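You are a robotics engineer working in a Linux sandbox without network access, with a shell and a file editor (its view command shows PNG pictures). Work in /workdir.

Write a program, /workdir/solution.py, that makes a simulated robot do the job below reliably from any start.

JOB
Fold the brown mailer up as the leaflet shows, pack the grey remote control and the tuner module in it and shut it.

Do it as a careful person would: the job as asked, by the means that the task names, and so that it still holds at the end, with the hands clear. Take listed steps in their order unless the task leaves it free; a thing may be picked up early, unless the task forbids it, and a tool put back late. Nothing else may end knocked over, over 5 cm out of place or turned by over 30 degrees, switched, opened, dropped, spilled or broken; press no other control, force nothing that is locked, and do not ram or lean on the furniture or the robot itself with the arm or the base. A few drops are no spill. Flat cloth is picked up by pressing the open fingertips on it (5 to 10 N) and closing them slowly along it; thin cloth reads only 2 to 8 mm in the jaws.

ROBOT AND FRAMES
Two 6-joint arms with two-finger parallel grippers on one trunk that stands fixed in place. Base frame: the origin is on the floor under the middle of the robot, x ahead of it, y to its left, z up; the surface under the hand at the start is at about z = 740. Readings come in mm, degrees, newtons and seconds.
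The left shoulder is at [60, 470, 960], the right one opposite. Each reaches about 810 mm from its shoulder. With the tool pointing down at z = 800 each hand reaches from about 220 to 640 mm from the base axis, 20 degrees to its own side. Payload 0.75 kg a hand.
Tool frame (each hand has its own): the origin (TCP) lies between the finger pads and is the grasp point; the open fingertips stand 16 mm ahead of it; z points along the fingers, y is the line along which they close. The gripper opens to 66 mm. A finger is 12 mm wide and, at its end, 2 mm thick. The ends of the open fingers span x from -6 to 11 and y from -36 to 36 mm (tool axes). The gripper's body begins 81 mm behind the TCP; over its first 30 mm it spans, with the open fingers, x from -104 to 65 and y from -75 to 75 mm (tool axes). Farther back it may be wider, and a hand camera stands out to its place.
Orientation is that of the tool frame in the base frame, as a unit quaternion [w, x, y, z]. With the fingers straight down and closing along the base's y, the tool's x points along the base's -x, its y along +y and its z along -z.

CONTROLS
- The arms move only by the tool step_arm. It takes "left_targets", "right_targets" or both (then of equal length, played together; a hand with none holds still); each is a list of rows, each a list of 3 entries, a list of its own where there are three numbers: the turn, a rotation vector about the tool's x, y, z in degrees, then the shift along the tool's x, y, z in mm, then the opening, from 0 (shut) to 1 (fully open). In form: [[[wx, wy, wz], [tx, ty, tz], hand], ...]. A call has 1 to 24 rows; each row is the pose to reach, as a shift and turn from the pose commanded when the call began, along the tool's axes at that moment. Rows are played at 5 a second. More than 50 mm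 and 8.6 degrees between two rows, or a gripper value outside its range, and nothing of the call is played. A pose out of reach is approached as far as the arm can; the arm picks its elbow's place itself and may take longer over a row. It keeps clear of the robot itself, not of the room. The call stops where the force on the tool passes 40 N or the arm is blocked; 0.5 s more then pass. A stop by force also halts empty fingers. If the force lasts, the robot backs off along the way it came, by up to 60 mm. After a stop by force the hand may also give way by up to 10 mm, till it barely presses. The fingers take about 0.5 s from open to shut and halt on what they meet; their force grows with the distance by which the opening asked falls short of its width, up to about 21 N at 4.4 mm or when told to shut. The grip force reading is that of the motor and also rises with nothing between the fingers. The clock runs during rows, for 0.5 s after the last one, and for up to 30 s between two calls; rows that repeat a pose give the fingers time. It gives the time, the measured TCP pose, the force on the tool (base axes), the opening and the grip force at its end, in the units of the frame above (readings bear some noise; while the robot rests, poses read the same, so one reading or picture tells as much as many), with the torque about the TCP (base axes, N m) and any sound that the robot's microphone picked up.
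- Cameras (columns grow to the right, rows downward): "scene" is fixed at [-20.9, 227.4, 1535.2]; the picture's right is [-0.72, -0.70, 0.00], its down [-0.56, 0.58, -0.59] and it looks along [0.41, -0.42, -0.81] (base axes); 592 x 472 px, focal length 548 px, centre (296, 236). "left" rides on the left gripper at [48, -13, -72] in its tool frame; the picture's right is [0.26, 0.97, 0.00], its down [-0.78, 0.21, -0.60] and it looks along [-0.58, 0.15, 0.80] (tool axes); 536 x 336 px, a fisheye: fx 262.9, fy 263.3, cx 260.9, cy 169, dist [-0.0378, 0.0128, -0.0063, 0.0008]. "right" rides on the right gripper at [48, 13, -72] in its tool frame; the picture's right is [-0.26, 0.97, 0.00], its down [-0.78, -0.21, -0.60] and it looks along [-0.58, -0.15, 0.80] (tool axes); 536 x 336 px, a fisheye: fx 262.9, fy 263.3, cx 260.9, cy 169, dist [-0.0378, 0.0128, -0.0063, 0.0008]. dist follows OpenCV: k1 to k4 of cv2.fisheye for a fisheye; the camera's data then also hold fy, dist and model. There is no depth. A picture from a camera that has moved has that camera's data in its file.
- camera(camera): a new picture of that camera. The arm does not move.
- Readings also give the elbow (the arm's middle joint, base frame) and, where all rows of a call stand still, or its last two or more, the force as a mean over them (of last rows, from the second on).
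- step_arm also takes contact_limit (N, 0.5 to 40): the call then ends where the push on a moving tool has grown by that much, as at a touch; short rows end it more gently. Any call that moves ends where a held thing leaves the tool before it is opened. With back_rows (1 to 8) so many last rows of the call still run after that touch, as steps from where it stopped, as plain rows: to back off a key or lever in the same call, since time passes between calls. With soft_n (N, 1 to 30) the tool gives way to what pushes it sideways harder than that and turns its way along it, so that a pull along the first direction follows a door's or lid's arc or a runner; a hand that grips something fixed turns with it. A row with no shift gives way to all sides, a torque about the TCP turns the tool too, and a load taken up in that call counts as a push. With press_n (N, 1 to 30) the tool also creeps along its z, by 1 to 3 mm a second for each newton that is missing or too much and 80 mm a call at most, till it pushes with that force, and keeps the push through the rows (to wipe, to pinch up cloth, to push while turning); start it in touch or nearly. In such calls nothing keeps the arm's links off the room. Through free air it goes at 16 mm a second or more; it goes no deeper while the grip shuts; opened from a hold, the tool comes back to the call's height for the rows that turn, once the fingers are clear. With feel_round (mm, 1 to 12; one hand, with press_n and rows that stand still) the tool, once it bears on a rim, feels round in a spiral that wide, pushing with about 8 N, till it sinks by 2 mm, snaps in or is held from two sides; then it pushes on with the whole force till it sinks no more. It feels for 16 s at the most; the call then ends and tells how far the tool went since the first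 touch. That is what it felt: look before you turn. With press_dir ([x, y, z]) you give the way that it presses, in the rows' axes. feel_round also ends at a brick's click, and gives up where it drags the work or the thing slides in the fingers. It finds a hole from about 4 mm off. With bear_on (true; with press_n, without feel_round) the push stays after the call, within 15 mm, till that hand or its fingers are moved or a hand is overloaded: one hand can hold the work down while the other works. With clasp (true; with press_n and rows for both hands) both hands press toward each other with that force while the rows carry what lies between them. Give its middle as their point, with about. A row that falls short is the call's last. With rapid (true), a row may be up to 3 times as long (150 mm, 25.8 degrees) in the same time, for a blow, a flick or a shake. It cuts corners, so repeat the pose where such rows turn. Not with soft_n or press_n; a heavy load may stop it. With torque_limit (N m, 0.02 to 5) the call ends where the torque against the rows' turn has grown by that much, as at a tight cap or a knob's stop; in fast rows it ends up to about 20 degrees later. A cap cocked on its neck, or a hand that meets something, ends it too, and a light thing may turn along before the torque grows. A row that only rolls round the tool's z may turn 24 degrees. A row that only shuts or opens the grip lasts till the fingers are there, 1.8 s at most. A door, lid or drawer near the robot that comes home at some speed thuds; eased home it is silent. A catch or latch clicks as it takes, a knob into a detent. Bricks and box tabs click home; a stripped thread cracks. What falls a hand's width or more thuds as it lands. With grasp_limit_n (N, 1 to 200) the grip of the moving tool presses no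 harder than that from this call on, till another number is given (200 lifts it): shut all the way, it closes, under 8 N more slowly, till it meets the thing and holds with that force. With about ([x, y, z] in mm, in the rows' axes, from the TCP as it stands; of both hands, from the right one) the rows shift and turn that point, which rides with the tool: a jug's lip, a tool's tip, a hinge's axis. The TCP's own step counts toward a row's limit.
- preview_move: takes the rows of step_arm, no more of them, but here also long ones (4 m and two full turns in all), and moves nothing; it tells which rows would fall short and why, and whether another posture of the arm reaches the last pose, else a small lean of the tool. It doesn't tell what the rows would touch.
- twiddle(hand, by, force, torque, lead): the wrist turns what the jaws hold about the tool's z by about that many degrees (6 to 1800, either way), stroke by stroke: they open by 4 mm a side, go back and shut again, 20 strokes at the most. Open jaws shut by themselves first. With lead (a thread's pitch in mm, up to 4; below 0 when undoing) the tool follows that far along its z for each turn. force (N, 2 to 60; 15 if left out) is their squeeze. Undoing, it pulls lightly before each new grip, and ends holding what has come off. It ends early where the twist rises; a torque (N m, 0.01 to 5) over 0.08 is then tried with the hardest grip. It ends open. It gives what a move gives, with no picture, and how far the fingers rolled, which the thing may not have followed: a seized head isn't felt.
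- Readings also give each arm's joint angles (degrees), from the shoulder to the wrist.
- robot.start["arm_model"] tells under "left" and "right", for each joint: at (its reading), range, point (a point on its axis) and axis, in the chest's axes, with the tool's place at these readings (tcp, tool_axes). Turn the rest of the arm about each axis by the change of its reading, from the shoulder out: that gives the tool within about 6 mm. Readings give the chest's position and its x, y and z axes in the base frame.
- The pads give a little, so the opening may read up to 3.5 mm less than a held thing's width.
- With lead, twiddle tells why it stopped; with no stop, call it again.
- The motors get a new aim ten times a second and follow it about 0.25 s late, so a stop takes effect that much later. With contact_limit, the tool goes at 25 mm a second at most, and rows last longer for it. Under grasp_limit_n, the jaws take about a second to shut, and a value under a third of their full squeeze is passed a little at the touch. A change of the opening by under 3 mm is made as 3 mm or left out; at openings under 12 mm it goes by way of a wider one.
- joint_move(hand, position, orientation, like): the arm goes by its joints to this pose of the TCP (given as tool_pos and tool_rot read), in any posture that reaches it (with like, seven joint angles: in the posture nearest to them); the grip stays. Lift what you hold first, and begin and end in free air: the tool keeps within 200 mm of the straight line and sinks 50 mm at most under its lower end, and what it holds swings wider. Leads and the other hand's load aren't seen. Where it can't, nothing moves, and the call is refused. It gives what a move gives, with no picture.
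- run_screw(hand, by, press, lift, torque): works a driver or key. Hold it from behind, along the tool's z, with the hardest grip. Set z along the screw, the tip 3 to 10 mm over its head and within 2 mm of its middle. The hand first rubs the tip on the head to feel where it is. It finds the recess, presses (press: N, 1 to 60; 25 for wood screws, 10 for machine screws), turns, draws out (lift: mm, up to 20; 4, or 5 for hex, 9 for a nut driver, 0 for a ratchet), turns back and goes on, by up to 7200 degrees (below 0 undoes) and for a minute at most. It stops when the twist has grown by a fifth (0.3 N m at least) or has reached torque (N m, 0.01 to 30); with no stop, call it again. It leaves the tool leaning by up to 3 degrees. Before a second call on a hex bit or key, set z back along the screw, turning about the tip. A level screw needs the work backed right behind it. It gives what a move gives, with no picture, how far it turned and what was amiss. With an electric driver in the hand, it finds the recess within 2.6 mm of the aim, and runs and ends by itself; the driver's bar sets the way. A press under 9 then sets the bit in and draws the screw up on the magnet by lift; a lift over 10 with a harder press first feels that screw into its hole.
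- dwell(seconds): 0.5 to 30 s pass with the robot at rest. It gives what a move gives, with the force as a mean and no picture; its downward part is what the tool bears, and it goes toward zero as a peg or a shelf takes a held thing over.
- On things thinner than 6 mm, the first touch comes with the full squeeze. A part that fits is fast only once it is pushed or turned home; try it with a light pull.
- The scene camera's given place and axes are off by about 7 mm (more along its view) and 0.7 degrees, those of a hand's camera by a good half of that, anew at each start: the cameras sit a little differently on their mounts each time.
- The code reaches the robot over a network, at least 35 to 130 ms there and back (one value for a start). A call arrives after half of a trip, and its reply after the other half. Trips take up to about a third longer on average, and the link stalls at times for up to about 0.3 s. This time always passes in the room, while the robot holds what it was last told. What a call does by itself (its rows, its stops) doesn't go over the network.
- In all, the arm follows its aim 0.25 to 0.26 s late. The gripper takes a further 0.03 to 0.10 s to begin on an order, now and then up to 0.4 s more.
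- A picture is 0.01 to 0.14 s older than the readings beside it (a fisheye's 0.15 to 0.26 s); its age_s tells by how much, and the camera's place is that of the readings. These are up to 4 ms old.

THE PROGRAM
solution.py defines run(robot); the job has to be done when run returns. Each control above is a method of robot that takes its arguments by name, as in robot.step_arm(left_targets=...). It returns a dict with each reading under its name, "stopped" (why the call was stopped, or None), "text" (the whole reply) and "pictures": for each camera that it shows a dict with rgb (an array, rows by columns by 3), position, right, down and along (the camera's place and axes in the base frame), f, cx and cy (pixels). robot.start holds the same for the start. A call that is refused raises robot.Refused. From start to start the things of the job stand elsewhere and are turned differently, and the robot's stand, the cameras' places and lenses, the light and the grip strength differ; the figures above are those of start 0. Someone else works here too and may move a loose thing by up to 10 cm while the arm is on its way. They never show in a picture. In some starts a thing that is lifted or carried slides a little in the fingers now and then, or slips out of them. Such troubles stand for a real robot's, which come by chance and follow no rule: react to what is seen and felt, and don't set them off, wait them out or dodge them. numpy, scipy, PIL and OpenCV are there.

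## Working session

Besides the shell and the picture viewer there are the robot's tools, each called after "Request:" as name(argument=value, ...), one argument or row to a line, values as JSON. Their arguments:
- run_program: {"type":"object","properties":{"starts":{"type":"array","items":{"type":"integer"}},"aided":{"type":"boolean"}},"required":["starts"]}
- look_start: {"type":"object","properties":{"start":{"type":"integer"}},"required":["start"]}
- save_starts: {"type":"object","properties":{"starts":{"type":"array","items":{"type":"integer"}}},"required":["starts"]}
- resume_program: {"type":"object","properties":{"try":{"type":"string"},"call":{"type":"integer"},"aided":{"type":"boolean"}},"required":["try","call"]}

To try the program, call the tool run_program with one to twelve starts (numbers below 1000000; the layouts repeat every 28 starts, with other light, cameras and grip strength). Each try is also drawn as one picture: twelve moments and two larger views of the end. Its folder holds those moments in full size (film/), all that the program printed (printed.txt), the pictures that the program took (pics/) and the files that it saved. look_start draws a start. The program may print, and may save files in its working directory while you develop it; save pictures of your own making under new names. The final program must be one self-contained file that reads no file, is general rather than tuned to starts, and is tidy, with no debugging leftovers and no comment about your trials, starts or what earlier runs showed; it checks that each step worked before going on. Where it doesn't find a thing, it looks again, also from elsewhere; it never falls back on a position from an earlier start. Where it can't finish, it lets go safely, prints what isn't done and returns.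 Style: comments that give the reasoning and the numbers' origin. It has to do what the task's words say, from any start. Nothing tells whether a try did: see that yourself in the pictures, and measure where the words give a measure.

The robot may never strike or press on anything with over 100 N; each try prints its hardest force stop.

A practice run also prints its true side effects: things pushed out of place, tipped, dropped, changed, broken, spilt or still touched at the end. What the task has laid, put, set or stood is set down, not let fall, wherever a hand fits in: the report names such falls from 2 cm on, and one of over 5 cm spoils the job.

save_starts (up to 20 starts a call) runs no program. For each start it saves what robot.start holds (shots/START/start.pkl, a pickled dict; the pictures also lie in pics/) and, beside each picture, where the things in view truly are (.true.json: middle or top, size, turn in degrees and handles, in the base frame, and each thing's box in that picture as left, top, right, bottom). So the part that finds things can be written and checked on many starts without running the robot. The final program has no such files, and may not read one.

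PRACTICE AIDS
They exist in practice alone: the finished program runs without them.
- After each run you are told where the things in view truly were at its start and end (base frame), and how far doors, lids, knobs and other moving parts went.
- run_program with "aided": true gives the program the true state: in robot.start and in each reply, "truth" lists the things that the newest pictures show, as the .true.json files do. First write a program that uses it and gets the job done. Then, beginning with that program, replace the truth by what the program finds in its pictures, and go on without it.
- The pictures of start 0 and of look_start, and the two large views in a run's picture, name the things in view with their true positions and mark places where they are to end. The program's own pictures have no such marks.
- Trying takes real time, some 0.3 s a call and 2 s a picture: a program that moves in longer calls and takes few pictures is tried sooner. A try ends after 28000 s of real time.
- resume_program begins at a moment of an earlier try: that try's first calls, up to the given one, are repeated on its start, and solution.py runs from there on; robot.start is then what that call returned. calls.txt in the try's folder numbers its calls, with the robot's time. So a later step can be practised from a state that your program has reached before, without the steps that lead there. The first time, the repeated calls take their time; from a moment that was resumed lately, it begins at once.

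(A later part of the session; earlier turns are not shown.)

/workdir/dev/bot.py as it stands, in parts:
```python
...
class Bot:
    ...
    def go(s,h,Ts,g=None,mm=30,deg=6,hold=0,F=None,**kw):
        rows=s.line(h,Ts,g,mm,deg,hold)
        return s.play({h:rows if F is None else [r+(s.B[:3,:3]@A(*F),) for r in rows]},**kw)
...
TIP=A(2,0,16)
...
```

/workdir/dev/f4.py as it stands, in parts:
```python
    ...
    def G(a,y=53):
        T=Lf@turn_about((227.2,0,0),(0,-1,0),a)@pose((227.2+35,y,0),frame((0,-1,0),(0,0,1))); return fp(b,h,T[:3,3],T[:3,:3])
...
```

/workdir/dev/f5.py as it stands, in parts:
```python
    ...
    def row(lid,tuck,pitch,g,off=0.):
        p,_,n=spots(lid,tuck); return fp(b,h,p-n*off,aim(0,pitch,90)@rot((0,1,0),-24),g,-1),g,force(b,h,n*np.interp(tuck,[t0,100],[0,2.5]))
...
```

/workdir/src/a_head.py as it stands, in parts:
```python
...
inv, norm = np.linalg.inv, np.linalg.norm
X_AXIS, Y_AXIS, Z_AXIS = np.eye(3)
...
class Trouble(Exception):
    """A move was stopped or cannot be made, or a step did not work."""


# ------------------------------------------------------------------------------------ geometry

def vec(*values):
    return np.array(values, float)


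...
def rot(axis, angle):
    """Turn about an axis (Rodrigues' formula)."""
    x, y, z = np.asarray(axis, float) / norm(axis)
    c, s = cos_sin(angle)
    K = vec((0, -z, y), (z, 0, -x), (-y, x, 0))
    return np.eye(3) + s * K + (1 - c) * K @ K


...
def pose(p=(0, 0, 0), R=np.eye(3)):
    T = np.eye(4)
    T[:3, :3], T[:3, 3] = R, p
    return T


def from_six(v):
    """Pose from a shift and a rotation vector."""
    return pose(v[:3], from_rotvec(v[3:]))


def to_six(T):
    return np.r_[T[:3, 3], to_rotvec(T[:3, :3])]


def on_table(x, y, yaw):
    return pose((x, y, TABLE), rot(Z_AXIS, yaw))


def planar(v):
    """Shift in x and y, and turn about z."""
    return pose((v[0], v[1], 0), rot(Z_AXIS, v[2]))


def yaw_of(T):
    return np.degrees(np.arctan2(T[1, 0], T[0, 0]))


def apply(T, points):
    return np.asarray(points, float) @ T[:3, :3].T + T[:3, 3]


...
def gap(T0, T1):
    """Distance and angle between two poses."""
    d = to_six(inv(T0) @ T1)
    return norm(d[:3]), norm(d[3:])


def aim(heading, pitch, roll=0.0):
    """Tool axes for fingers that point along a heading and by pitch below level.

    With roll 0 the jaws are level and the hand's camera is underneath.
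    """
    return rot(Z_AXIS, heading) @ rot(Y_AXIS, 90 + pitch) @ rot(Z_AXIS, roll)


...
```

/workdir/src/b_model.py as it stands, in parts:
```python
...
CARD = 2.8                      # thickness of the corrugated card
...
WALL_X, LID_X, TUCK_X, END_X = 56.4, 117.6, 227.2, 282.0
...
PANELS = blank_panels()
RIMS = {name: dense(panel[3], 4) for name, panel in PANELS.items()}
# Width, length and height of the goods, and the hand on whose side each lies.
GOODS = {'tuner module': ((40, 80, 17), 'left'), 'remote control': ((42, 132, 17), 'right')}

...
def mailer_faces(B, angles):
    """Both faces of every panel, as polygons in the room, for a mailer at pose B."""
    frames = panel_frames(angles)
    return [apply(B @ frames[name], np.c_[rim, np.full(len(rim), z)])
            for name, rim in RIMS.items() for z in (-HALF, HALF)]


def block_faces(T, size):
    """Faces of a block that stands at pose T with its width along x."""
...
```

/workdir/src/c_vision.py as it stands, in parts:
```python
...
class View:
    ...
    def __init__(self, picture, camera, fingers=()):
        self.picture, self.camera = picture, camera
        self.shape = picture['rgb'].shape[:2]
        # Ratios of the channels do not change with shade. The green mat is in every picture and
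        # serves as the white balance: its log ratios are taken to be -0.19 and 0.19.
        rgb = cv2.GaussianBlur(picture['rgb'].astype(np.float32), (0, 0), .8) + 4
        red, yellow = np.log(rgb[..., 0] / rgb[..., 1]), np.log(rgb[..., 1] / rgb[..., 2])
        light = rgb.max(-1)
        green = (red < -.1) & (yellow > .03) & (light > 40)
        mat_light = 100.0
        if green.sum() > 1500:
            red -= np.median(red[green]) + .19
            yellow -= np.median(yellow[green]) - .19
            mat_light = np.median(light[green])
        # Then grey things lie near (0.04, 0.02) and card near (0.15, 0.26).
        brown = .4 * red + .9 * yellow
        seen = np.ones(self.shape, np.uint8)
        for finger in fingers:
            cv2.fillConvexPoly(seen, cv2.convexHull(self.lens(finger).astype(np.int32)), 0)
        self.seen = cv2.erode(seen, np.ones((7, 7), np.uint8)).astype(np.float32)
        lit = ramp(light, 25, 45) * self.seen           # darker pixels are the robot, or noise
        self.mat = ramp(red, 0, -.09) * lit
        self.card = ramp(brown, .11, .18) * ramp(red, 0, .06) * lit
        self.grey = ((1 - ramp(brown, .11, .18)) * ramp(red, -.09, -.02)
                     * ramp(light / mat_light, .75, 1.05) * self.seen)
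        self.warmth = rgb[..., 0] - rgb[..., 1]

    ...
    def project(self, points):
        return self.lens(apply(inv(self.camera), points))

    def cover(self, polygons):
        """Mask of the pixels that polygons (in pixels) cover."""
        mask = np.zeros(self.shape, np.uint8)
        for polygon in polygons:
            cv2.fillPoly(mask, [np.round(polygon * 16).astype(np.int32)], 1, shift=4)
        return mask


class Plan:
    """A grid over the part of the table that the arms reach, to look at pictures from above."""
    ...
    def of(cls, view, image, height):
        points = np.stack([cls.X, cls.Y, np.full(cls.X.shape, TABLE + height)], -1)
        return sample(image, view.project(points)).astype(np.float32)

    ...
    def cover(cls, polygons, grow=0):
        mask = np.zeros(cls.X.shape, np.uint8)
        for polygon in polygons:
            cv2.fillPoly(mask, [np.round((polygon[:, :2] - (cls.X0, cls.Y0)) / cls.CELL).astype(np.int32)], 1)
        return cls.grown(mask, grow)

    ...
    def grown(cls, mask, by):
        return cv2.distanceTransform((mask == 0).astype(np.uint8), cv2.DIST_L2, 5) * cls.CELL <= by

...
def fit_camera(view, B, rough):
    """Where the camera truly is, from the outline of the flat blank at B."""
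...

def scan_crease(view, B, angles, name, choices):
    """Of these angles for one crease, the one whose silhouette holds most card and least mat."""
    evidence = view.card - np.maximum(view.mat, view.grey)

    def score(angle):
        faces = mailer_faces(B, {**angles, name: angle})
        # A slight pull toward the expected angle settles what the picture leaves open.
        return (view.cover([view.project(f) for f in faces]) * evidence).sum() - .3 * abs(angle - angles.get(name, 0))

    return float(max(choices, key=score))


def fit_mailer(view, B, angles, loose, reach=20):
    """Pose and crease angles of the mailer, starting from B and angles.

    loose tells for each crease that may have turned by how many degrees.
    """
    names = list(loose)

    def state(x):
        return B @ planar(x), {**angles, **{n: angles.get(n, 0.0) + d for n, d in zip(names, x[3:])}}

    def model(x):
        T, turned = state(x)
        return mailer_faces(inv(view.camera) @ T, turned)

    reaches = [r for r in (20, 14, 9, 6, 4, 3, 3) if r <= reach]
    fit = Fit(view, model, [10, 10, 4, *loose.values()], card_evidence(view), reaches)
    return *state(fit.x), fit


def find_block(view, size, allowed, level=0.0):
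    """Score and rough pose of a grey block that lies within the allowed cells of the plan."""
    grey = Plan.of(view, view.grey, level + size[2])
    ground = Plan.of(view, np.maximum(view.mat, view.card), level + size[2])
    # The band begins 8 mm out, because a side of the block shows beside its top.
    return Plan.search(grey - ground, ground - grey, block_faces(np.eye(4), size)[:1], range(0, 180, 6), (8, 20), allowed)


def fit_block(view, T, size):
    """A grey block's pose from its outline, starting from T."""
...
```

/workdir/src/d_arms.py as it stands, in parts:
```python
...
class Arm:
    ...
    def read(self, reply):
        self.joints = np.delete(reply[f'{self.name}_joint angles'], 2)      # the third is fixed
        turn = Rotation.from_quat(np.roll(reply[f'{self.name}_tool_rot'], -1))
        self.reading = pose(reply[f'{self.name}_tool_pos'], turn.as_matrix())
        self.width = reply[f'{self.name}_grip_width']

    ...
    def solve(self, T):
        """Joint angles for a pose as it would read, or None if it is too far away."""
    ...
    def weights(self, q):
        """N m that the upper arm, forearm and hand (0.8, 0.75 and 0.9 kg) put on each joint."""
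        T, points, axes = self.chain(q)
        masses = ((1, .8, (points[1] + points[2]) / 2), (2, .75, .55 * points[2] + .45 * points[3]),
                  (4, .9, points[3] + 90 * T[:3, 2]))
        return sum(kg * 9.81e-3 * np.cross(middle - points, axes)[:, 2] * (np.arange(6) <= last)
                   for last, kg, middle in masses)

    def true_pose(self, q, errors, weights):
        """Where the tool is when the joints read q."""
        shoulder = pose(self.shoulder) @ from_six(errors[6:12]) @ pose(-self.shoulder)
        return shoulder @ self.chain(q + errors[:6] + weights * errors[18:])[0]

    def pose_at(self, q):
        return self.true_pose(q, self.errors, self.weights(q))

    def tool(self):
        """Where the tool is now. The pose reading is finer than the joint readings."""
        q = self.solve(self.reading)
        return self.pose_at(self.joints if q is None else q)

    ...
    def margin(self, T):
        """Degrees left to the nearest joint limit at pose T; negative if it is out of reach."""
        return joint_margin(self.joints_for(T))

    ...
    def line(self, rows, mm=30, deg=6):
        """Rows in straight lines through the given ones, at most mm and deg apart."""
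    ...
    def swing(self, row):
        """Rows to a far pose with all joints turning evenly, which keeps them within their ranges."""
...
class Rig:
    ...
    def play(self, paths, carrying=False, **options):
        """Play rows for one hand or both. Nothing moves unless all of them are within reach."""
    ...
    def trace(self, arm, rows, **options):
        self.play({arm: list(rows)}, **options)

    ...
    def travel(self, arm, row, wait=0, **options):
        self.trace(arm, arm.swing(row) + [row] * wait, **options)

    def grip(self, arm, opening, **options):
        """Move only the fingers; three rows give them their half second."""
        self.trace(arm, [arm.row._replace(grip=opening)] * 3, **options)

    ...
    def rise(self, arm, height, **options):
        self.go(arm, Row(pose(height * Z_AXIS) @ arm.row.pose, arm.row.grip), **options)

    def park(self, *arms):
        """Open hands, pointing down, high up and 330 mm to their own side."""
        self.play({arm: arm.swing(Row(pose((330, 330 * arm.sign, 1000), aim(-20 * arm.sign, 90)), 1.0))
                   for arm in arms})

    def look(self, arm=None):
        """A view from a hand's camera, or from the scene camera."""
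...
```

View /workdir/v/a.png

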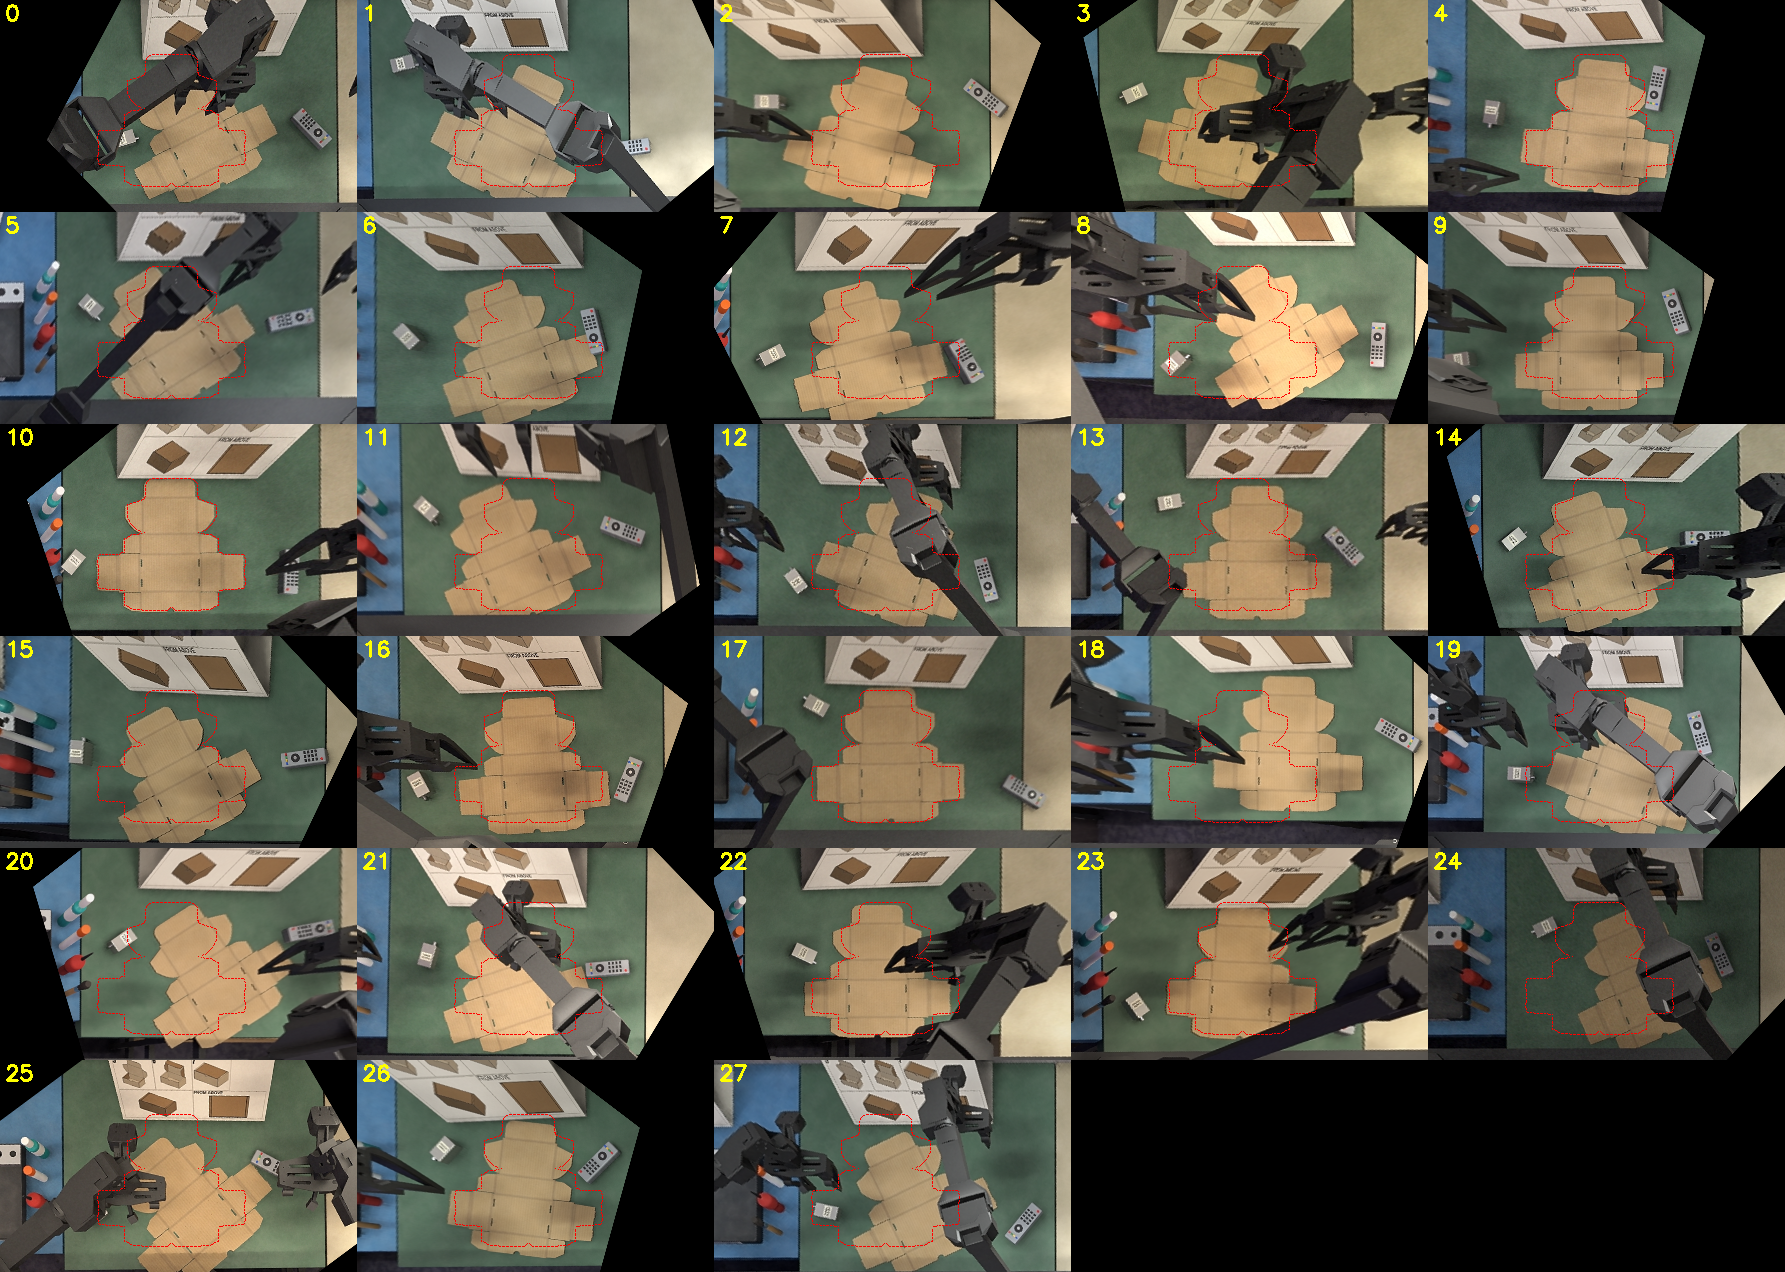

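```bash
cd /workdir && python3 - <<'E'
s=open('src/a_head.py').read()
s=s.replace('''step did not work."""

''','''step did not work."""


class Slipped(Trouble):
    """What the hand carried has left it."""

''')
open('src/a_head.py','w').write(s)
s=open('src/c_vision.py').read()
a=s.index('def scan_crease'); b=s.index('def fit_mailer')
s=s[:a]+'''def overlap(view, B, angles):
    """Pixels of card, less those of anything else, within the mailer's silhouette."""
    mask = view.cover([view.project(face) for face in mailer_faces(B, angles)[::2]])
    return (mask * view.card_only).sum()


def scan_crease(view, B, angles, name, choices):
    """The best of these angles for a crease; a slight pull toward the expected one settles ties."""
    return float(max(choices, key=lambda a: overlap(view, B, {**angles, name: a}) - abs(a - angles.get(name, 0))))


def scan_place(view, B, angles):
    """The best pose for a mailer that may have been moved by 10 cm."""
    shifts = range(-112, 113, 16)
    return max((B @ planar((x, y, yaw)) for x in shifts for y in shifts for yaw in range(-20, 21, 10)),
               key=lambda T: overlap(view, T, angles))


'''+s[b:]
s=s.replace("        self.warmth =","        self.card_only = self.card - np.maximum(self.mat, self.grey)\n        self.warmth =")
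open('src/c_vision.py','w').write(s)
E
cat > src/e_bench.py <<'E'


# --------------------------------------------------------------------- keeping track of the mailer

# Hand poses for pictures: the fingertips' x, y and z from the mailer, heading, pitch and roll.
# The first is the usual one, from which the whole mailer is in view. Calibration takes poses
# like those of the work, because the errors of the readings change with the posture.
OVERVIEWS = ((-70, 60, 200, -15, 88, 0), (-40, 150, 190, -60, 80, 0))
FIRST_SIGHTS = ((0, 90, 200, -20, 90, 0), (20, 70, 140, -40, 75, 70), (0, 150, 130, -90, 60, 0),
                (60, 120, 120, -100, 65, -70))
CLOSE_SIGHTS = (OVERVIEWS[0], (-60, 100, 100, -20, 70, 30), (0, 20, 100, -60, 60, 90), (0, 150, 100, -90, 60, 0),
                (60, 120, 100, -110, 60, -70), (60, 80, 110, -70, 85, -80), (0, 20, 100, -60, 60, -90), OVERVIEWS[1])

# A picture of the flat blank: the joint readings, the camera's pose from the blank, how well that
# is known, and the number of the place where the blank lay.
Sighting = namedtuple('Sighting', 'arm joints weights camera sureness place')


class Bench(Rig):
    """The robot, and what it knows of the mailer: its pose B and its crease angles."""

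    def __init__(self, robot):
        super().__init__(robot)
        self.B, self.angles = None, dict.fromkeys(list(PANELS)[1:], 0.0)
        self.sightings, self.places = [], []
        self.goods = {}

    def at(self, arm, point, R, grip=0.0, finger=0, force=(0, 0, 0)):
        """The row that puts the fingertips at a point; all in the mailer's frame, mirrored for the right hand.

        With finger 1 or -1 it is the tip of the finger on that side of the tool's y.
        """
        R = arm.mirror @ R @ arm.mirror
        tip = TIP + finger * arm.sign * grip * OPEN / 2 * Y_AXIS
        return Row(self.B @ pose(arm.mirror @ point - R @ tip, R), grip, self.B[:3, :3] @ arm.mirror @ force)

    def tip(self, arm):
        """Where the fingertips are, in the terms of at()."""
        return arm.mirror @ apply(inv(self.B) @ arm.tool(), TIP)

    def find_blank(self):
        """Roughly; the scene camera is asked first, as it is less far off than the hands."""
        for height in (0, 90):
            self.play({arm: arm.swing(Row(pose((330, (330 - height) * arm.sign, 1000 + height),
                                               aim(-20 * arm.sign, 90)), 1.0)) for arm in self.arms})
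            for arm in (None, *self.arms):
                score, self.B = find_blank(self.look(arm))
                if score > .55:
                    return
        raise Trouble('the flat mailer was not found')

    def calibrate(self, sights):
        """Learn the errors of both arms' readings from pictures of the flat blank.

        The left hand looks first and last, so if someone moves the blank meanwhile, the pictures
        disagree. Then they are dropped and taken again.
        """
        for _ in range(3):
            before = len(self.sightings), [arm.errors for arm in self.arms]
            self.places.append(self.B)
            if all(self.sight_blank(arm, some) for arm, some in
                   ((self.left, sights), (self.right, sights), (self.left, sights[:1]))):
                return
            del self.sightings[before[0]:], self.places[-1]
            self.left.errors, self.right.errors = before[1]
            self.find_blank()
        raise Trouble('the arms could not be calibrated on the blank')

    def sight_blank(self, arm, sights):
        """Take pictures from these poses; tells whether most were good and agree with all before."""
        good, misfit = 0, 0.0
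        for x, y, z, heading, pitch, roll in sights:
            R = arm.mirror @ aim(heading, pitch, roll) @ arm.mirror
            T = pose(self.B[:3, 3] + arm.mirror @ (x, y, z) - R @ TIP, R)
            if arm.margin(T) < 3:
                continue
            self.travel(arm, Row(T, 1.0), wait=1)
            camera, fit = fit_camera(self.look(arm), self.B, sum(s.arm is arm for s in self.sightings) < 3)
            if fit.count > 60 and fit.share > .6:
                # Beside the picture's own error there is play in the joints: 0.4 mm and 0.12 degrees.
                spread = inv(fit.information) + np.diag(np.repeat((.4, .12), 3) ** 2)
                q = arm.solve(arm.reading)
                self.sightings.append(Sighting(arm, q, arm.weights(q), inv(self.B) @ camera,
                                               np.linalg.cholesky(inv(spread)).T, len(self.places) - 1))
                good, misfit = good + 1, self.fit_errors()
        self.park(arm)
        return good > len(sights) / 2 and misfit < 6

    def fit_errors(self):
        """Fit the errors and the blank's places to all sightings; returns the worst one's misfit."""
        n = len(ERROR_SIZES)

        def unpack(x):
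            return ({self.left: x[:n], self.right: x[n:2 * n]},
                    [B @ planar(d) for B, d in zip(self.places, x[2 * n:].reshape(-1, 3))])

        def misfits(x):
            errors, places = unpack(x * sizes)
            return np.concatenate([x] + [
                s.sureness @ to_six(inv(places[s.place] @ s.camera) @ s.arm.true_pose(s.joints, errors[s.arm], s.weights)
                                    @ s.arm.mount @ from_six(errors[s.arm][12:18])) for s in self.sightings])

        sizes = np.r_[ERROR_SIZES, ERROR_SIZES, (40, 40, 6) * len(self.places)]
        start = np.r_[self.left.errors, self.right.errors, (0, 0, 0) * len(self.places)] / sizes
        result = least_squares(misfits, start, loss='soft_l1', f_scale=2, max_nfev=8)
        errors, self.places = unpack(result.x * sizes)
        self.B = self.places[-1]
        for arm in self.arms:
            arm.errors = errors[arm]
            arm.order = arm.order._replace(row=arm.row._replace(pose=arm.pose_at(arm.order.joints)))
        return norm(result.fun[len(sizes):].reshape(-1, 6), axis=1).max() / np.sqrt(6)

    def survey(self, arm, scans=None, sights=OVERVIEWS):
        """Measure the mailer's pose and creases anew; scans gives angles to try for doubtful creases."""
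        for x, y, z, *angles in sights:
            self.travel(arm, self.at(arm, (x, y, z), aim(*angles), 1.0), wait=1)
            view = self.look(arm)
            if self.measure(view, self.B, scans) or self.measure(view, scan_place(view, self.B, self.angles), scans):
                return view
        raise Trouble('the mailer does not look as it should')

    def measure(self, view, B, scans):
        """Fit the mailer to a view, and keep the result if most of the silhouette agrees."""
        # A crease that has not been worked springs back flat; a worked one may rest some degrees off.
        loose = {name: 5 if abs(angle) > 5 else 1 for name, angle in self.angles.items()}
        angles = self.angles
        for _ in range(2):
            for name, choices in (scans or {}).items():
                angles = {**angles, name: scan_crease(view, B, angles, name, choices)}
                loose[name] = 8
            B, angles, fit = fit_mailer(view, B, angles, loose)
        if fit.count < 60 or fit.share < .5:
            return False
        self.B, self.angles = B, {name: angle if loose[name] > 1 else 0.0 for name, angle in angles.items()}
        return True
E
cat > src/f_setup.py <<'E'


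# ------------------------------------------------------------------------------------ the goods

def find_goods(bench, names):
    """Rough poses of goods on the table, seen by both hands; tells whether all were found."""
    views = [bench.look(arm) for arm in bench.arms]
    allowed = (Plan.X > 220) & (Plan.X < 680) & ~Plan.cover(mailer_faces(bench.B, bench.angles)[:1])
    # The remote comes first: the tuner's shape would fit on it too, but not the other way round.
    for name in sorted(names):
        score, T = max((find_block(view, GOODS[name], allowed) for view in views), key=lambda found: found[0])
        if score < .65:
            return False
        bench.goods[name] = T
        allowed &= ~Plan.cover(block_faces(T, GOODS[name]), 20)
    return True


def locate_goods(bench, names):
    for x, y in ((330, 330), (280, 200), (380, 440)):
        bench.play({arm: arm.swing(Row(pose((x, y * arm.sign, 1000), aim(-10 * arm.sign, 90)), 1.0))
                    for arm in bench.arms})
        if find_goods(bench, names):
            return
    raise Trouble(f'the {" or the ".join(names)} was not found')


def over_block(T, turn, height, back=0.0, grip=1.0):
    """The row for fingers pointing down across a block at T, their tips at a height over its foot."""
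    R = aim(turn, 90)
    return Row(T @ pose(height * Z_AXIS + back * R[:, 0] - TIP[2] * R[:, 2], R), grip)


def best_turn(arm, *places):
    """Which way round the hand takes a block: the one that leaves the joints most room."""
    return max((90, -90), key=lambda turn: min(arm.margin(over_block(T, turn, height, back).pose) for T in places
                                               for height, back in ((6, 0), (100, 60))))


def pick(bench, name):
    """Take a good by its sides and lift it 2 cm; returns the arm and its turn."""
    size = GOODS[name]
    for _ in range(4):
        T = bench.goods[name]
        arm = bench.left if T[1, 3] > bench.B[1, 3] else bench.right
        turn = best_turn(arm, T)
        # From the first pose the fingers hide nothing of it; the second shows it is still there.
        bench.travel(arm, over_block(T, turn, 100, 60), wait=1)
        view = bench.look(arm)
        _, T = find_block(view, size, np.hypot(Plan.X - T[0, 3], Plan.Y - T[1, 3]) < 40)
        T, fit = fit_block(view, T if T[:3, 0] @ bench.goods[name][:3, 0] > 0 else T @ planar((0, 0, 180)), size)
        if fit.share > .5:
            bench.go(arm, over_block(T, turn, 45), wait=1)
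            T, fit = fit_block(bench.look(arm), T, size)
        if fit.share > .5:
            bench.go(arm, over_block(T, turn, 22), over_block(T, turn, 6), mm=8, wait=1)
            bench.grip(arm, 0.0, grasp_limit_n=200)
            if abs(arm.width - size[0]) < 5:
                bench.goods[name] = T
                return arm, turn
            bench.grip(arm, 1.0)
        bench.rise(arm, 90)
        locate_goods(bench, bench.goods)
    raise Trouble(f'the {name} could not be picked up')


def carry(bench, arm, name, rows):
    """Play rows with a good in the hand, and make sure that it is still there."""
    bench.trace(arm, rows, carrying=True)
    if arm.width < GOODS[name][0] - 8:
        raise Slipped(f'the {name} slipped')


def move_good(bench, name, spot):
    """Carry a good to a free spot, 3 cm over the table so that it has not far to fall."""
    arm, turn = pick(bench, name)
    T = bench.goods[name]
    goal = max((on_table(*spot, yaw_of(T) + d) for d in range(-90, 91, 15)),
               key=lambda G: min(arm.margin(over_block(G, turn, 6).pose), 20) - abs(G[0, 1]) * 5)
    path = [over_block(P, turn, height, grip=0.0) for P, height in ((T, 36), (goal, 36), (goal, 12))]
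    try:
        carry(bench, arm, name, arm.line(path, mm=15))
        bench.go(arm, over_block(goal, turn, 5, grip=0.0), mm=3, wait=1)
        bench.goods[name] = goal
    except Slipped:
        pass
    bench.grip(arm, 1.0)
    bench.rise(arm, 90)


# --------------------------------------------------------------------------------- making room

WORK_X = 376        # nearer, the hands meet the robot's deck; farther, they do not reach across


def room_ahead(views):
    """How far ahead the table is free for the lid: up to the leaflet's foot."""
    white = np.maximum(*(Plan.of(view, view.grey, 0) for view in views))
    # The sheet leans back, so from the hands it looks like a white field beyond its foot.
    field = cv2.morphologyEx((white > .5).astype(np.uint8), cv2.MORPH_OPEN, np.ones((25, 3), np.uint8))
    return Plan.X[(field > 0) & (Plan.X > 600) & (abs(Plan.Y) < 80)].min(initial=800)


def slide_path(B, goal, room):
    """Poses of the blank on its way, 5 mm or less apart; the lid's end stays short of room."""
    rim = np.concatenate(mailer_faces(np.eye(4), {}))
    start, end = (vec(*T[:2, 3], yaw_of(T)) for T in (B, goal))
    path = []
    for x, y, yaw in np.linspace(start, end, int(norm((end - start) * (1, 1, 2)) / 5) + 2):
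        path.append(on_table(min(x, room - 4 - (rim @ rot(Z_AXIS, yaw)[0]).max()), y, yaw))
    return path


def needed_room(path):
    """Cells of the plan that the blank passes over or that the fingers need beside it."""
    sides = apply(path[-1], [(x, y, 0) for x, y in ((-130, 180), (-70, 275), (45, 275), (125, 180),
                                                    (125, -180), (45, -275), (-70, -275), (-130, -180))])
    return Plan.cover([face for B in path[::2] + path[-1:] for face in mailer_faces(B, {})[::2]], 15) | Plan.cover([sides])


def clear_table(bench):
    """Choose the place for the work, and move the goods out of its way."""
    for _ in range(5):
        locate_goods(bench, GOODS)
        views = [bench.look(arm) for arm in bench.arms]
        bench.room = room_ahead(views)
        bench.goal = on_table(min(WORK_X, bench.room - END_X - 8), -10, 0)
        needed = needed_room(slide_path(bench.B, bench.goal, bench.room))
        lies_on = {name: Plan.cover(block_faces(T, GOODS[name])) for name, T in bench.goods.items()}
        in_way = [name for name in GOODS if (lies_on[name] & needed).any()]
        if not in_way:
            return
        name = in_way[0]
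        T = bench.goods[name]
        bare = np.maximum(*(Plan.of(view, view.mat, 0) for view in views)) > .3
        bare = cv2.morphologyEx((bare | Plan.grown(lies_on[name], 20)).astype(np.uint8), cv2.MORPH_CLOSE, np.ones((4, 4)))
        # The nearest spot on its side with bare mat all round, and within easy reach.
        side = np.sign(T[1, 3] - bench.B[1, 3])
        space = cv2.distanceTransform(bare & ~needed, cv2.DIST_L2, 5) * Plan.CELL
        reach = np.hypot(Plan.X - 60, Plan.Y - 470 * side)
        merit = (np.minimum(space, GOODS[name][1] / 2 + 15) - .05 * np.hypot(Plan.X - T[0, 3], Plan.Y - T[1, 3])
                 - np.maximum(reach - 540, 0) - np.maximum(300 - Plan.X, 0))
        spot = np.unravel_index(merit.argmax(), merit.shape)
        move_good(bench, name, (Plan.X[spot], Plan.Y[spot]))
    raise Trouble('no room could be made for the mailer')


def slide_blank(bench, goal, room=np.inf):
    """Draw the blank to a goal with a fingertip on either side wall."""
    for _ in range(5):
        distance, angle = gap(bench.B, goal)
        if distance < 7 and angle < 2.5:
            return
        path = [bench.B] + slide_path(bench.B, goal, room)[1:]

        def touch(arm, B, height, force=np.zeros(3)):
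            R = aim(-90 * arm.sign, 70)
            return Row(pose(apply(B, (15, 115 * arm.sign, CARD + height)) - R @ TIP, R), 0.0, force)

        def pull(arm, last, B):
            # The card rubs on the mat with 0.4 of the fingers' 5 N.
            way = (touch(arm, B, 0).pose - touch(arm, last, 0).pose)[:3, 3]
            return touch(arm, B, 0, 2 * way / (norm(way) + .5) - 5 * Z_AXIS)

        bench.play({arm: arm.swing(touch(arm, path[0], 80)) for arm in bench.arms})
        bench.play({arm: arm.line([touch(arm, path[0], 8)], mm=15) for arm in bench.arms})
        bench.play({arm: [touch(arm, path[0], 0, -f * Z_AXIS) for f in (0, 2, 4, 5)]
                    + [pull(arm, a, b) for a, b in zip(path, path[1:])] for arm in bench.arms})
        bench.play({arm: [touch(arm, path[-1], 0, -f * Z_AXIS) for f in (5, 5, 2, 0)]
                    + arm.line([touch(arm, path[-1], 90)]) for arm in bench.arms})
        bench.B = path[-1]
        bench.park(bench.left)
        bench.survey(bench.right)
    raise Trouble('the mailer could not be drawn into place')


def set_up(bench):
    bench.find_blank()
    bench.calibrate(FIRST_SIGHTS)


def make_room(bench):
    clear_table(bench)
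    slide_blank(bench, bench.goal, bench.room)
    bench.park(*bench.arms)
    bench.calibrate(CLOSE_SIGHTS)
E
python3 - <<'E'
s=open('/workdir/src/b_model.py').read()
s=s.replace("# Width, length and height of the goods, and the hand on whose side each lies.\nGOODS = {'tuner module': ((40, 80, 17), 'left'), 'remote control': ((42, 132, 17), 'right')}","GOODS = {'tuner module': (40, 80, 17), 'remote control': (42, 132, 17)}      # width, length, height")
open('/workdir/src/b_model.py','w').write(s)
E
```

```text
(no output)
```

```bash
cd /workdir && ls runs/066_start10; for r in 066 067 071 076; do f=$(ls runs/${r}_start10/*.py 2>/dev/null | head -1); [ -n "$f" ] && sed -n '/^def main/,$p' $f | tail -n +2 | cut -c1-260; done; cut -c1-120 runs/066_start10/say.txt; cut -c1-120 runs/067_start10/say.txt
```

```text
calls.txt
film
film.png
log.pkl
pics
printed.txt
say.txt
solution.py
states.pkl
    b.restore('/workdir/runs/062_start10','free'); b.ang.update(b.tang); h,o='right','left'; track(b)
    b.items=[dict(name='grey remote control',centre=[371,-353],yaw=87),dict(name='tuner module',centre=[395,300],yaw=51)]
    pack(b,'left',16,0,22,0,-24); b.mark('tuner'); pack(b,'right',28,0,27,3); b.mark('packed')
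    b.restore('/workdir/runs/066_start10','packed'); b.ang.update(b.tang); h,o='right','left'
    if not dry(b): b.pic('scene')
    hold_front(b,o); crease_tuck(b,h); b.mark('tuck'); crease_wing(b,h); b.mark('wingR'); free_front(b,o); h,o=o,h
    b.jgo(o,PARK[o]); hold_front(b,o); crease_wing(b,h); b.pic('scene'); b.mark('wings')
    b.restore('/workdir/runs/070_start10','stop'); b.ang.update(b.tang); h,o='right','left'
    nudge(b,h); b.mark('nudged'); shut(b,h); b.pic('scene'); b.mark('shut')
    if not dry(b): b.r.dwell(seconds=20); st(b,h,'later',['scene'])
    b.restore('/workdir/runs/062_start10','free'); b.ang.update(b.tang); b.B=b.tB; h,o='right','left'; track(b)
    b.items=[dict(name='grey remote control',centre=[371,-353],yaw=87),dict(name='tuner module',centre=[395,300],yaw=51)]
    pack(b,'left',16,0,22,0,-15); b.mark('tuner'); pack(b,'right',28,0,27,3); b.mark('packed')
    hold_front(b,o); slide_box(b,o,box_pose(360,0,0)); b.play({o:[(b.want[o],0.,A(0,0,-F)) for F in(3,6,8)]}); crease_tuck(b,h); b.mark('tuck'); crease_wing(b,h); b.mark('wingR'); free_front(b,o); h,o=o,h
    b.jgo(o,PARK[o]); hold_front(b,o); crease_wing(b,h); b.jgo(h,PARK[h]); free_front(b,o); b.pic('right'); b.mark('wings')
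    shut(b,o); b.jgo(o,PARK[o]); b.pic('scene'); b.mark('shut')
    if not dry(b): b.r.dwell(seconds=20); st(b,h,'later',['scene'])
grip l #270 tip [-10.6 307.1   5.1] F [-3  2  3] w 39.2 fearL=90 outerL=90 topL=94 innerL=86 fearR=90 outerR=90 topR=84 
over l #274 tip [13.   3.5 19.9] F [-5  8  3] w 39.2  B [387.  -6.] -3
down l #275 tip [16.1  1.8 17.6] F [-5  7  7] w 39.2  B [387.  -6.] -3
open l #276 tip [16.6  3.  14. ] F [-5  8  3] w 48.2  B [387.  -6.] -3
off l #278 tip [ 8.6  5.6 31.5] F [  6 -11  -5] w 48.2  B [386.  -6.] -3
on l #281 tip [21.3 -0.1 21.3] F [-4  5  8] w 0.0 lid=-2 B [389.  -8.] -3
slid l #282 tip [-22.9  -1.7  20.8] F [-1  6  6] w 0.0  B [389.  -8.] -3
off l #284 tip [-20.8   5.1  51.8] F [ 1 -2 -5] w 0.0  B [389.  -8.] -3
out l #286 tip [-13.    2.3 122. ] F [  7 -11  -2] w 0.0  B [389.  -8.] -3
MARK tuner call 288
grip r #292 tip [ -0.5 346.3   4.8] F [0 0 6] w 41.2  B [389.  -8.] -3
over r #296 tip [30.2  2.8 29.2] F [-2 -8  4] w 41.2  B [389.  -8.] -3
down r #297 tip [31.6  2.3 24.1] F [ -6 -10   8] w 41.2  B [389.  -8.] -3
open r #298 tip [32.6  0.3 25.5] F [-1  0 11] w 48.2 innerR=96 front=90 back=88 lid=-1 B [391.  -7.] -3
off r #300 tip [19.7  3.2 36.8] F [ 6 11 -5] w 50.4 back=89 B [391.  -7.] -3
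out r #302 tip [ -6.4   3.  121.4] F [ 1 -1 -5] w 50.4  B [391.  -7.] -3
MARK packed call 304
hold l #309 tip [-56.2  41.4  37.3] F [-1  1 13] w 2.2 fearL=90 outerL=90 topL=94 innerL=86 fearR=90 outerR=90 topR=84 i
pinch r #312 tip [ 61.1  51.8 204.8] F [-6 -4  1] w 2.2 lid=-2 B [394.  -8.] -4
tuck 40 r #313 tip [ 36.2  50.2 200.4] F [ 2  2 -2] w 2.5 lid=2 tuck=31 B [395.  -7.] -3
tuck 80 r #314 tip [ 23.3  50.5 181.4] F [-2 -1  5] w 2.2 tuck=74 B [396.  -7.] -3
tuck 112 r #315 tip [ 23.7  50.2 163.8] F [-8 -4  7] w 2.2 tuck=105 wingR=-7 B [396.  -7.] -3
off r #319 tip [ 31.8 148.6 190.2] F [ 6  3 -5] w 26.0 back=90 lid=1 tuck=53 wingR=-1 B [396.  -7.] -3
MARK tuck call 319
behind r #322 tip [ 73.9 119.4 122.6] F [-7 -3  4] w 66.1  B [396.  -7.] -3
wing 40 r #323 tip [ 32.5 116.5 119.4] F [10  0 -5] w 65.5 front=91 back=91 lid=5 wingR=21 B [396.  -7.] -3
wing 94 r #324 tip [ 19.   84.9 121.9] F [-5 -7  3] w 65.8 lid=3 wingR=86 B [395.  -6.] -3
wing 142 r #325 tip [ 29.9  52.2 123.6] F [-7 -6  3] w 66.1 front=90 lid=-2 wingR=139 B [396.  -6.] -3
flat r #327 tip [ 47.2  49.1 119.4] F [3 2 0] w 6.4 lid=1 wingR=172 B [396.  -6.] -3
off r #329 tip [ 15.8 151.7 122.6] F [ 5  2 -6] w 65.5 back=90 lid=-1 wingR=92 B [396.  -6.] -3
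MARK wingR call 329
free l #331 tip [-74.  220.   97.6] F [ 5 -4 -4] w 26.0  B [396.  -6.] -3
hold r #336 tip [-56.   41.6  35.8] F [ 1  2 12] w 2.2 topL=93 wingR=90 B [398.  -6.] -3
behind l #339 tip [ 74.9 120.2 122.8] F [-7  2  2] w 66.1  B [398.  -6.] -3
wing 40 l #340 tip [ 32.7 117.3 118. ] F [10  0 -7] w 65.5 front=91 back=91 lid=4 wingL=20 wingR=89 B [398.  -6.] -3
wing 94 l #341 tip [ 22.7  88.4 122.6] F [-4  7  2] w 65.5 wingL=77 wingR=88 B [400.  -8.] -4
wing 142 l #342 tip [ 34.3  54.5 125.2] F [-6  6  3] w 66.1 front=90 back=90 lid=-2 wingL=136 B [401. -10.] -5
flat l #344 tip [ 51.2  51.6 117.8] F [ 6 -2  0] w 6.2 lid=-1 wingL=172 B [401.  -9.] -5
off l #346 tip [ 16.2 151.9 122.6] F [ 8 -2 -6] w 66.1 wingL=92 B [401.  -9.] -5
MARK wings call 347
```

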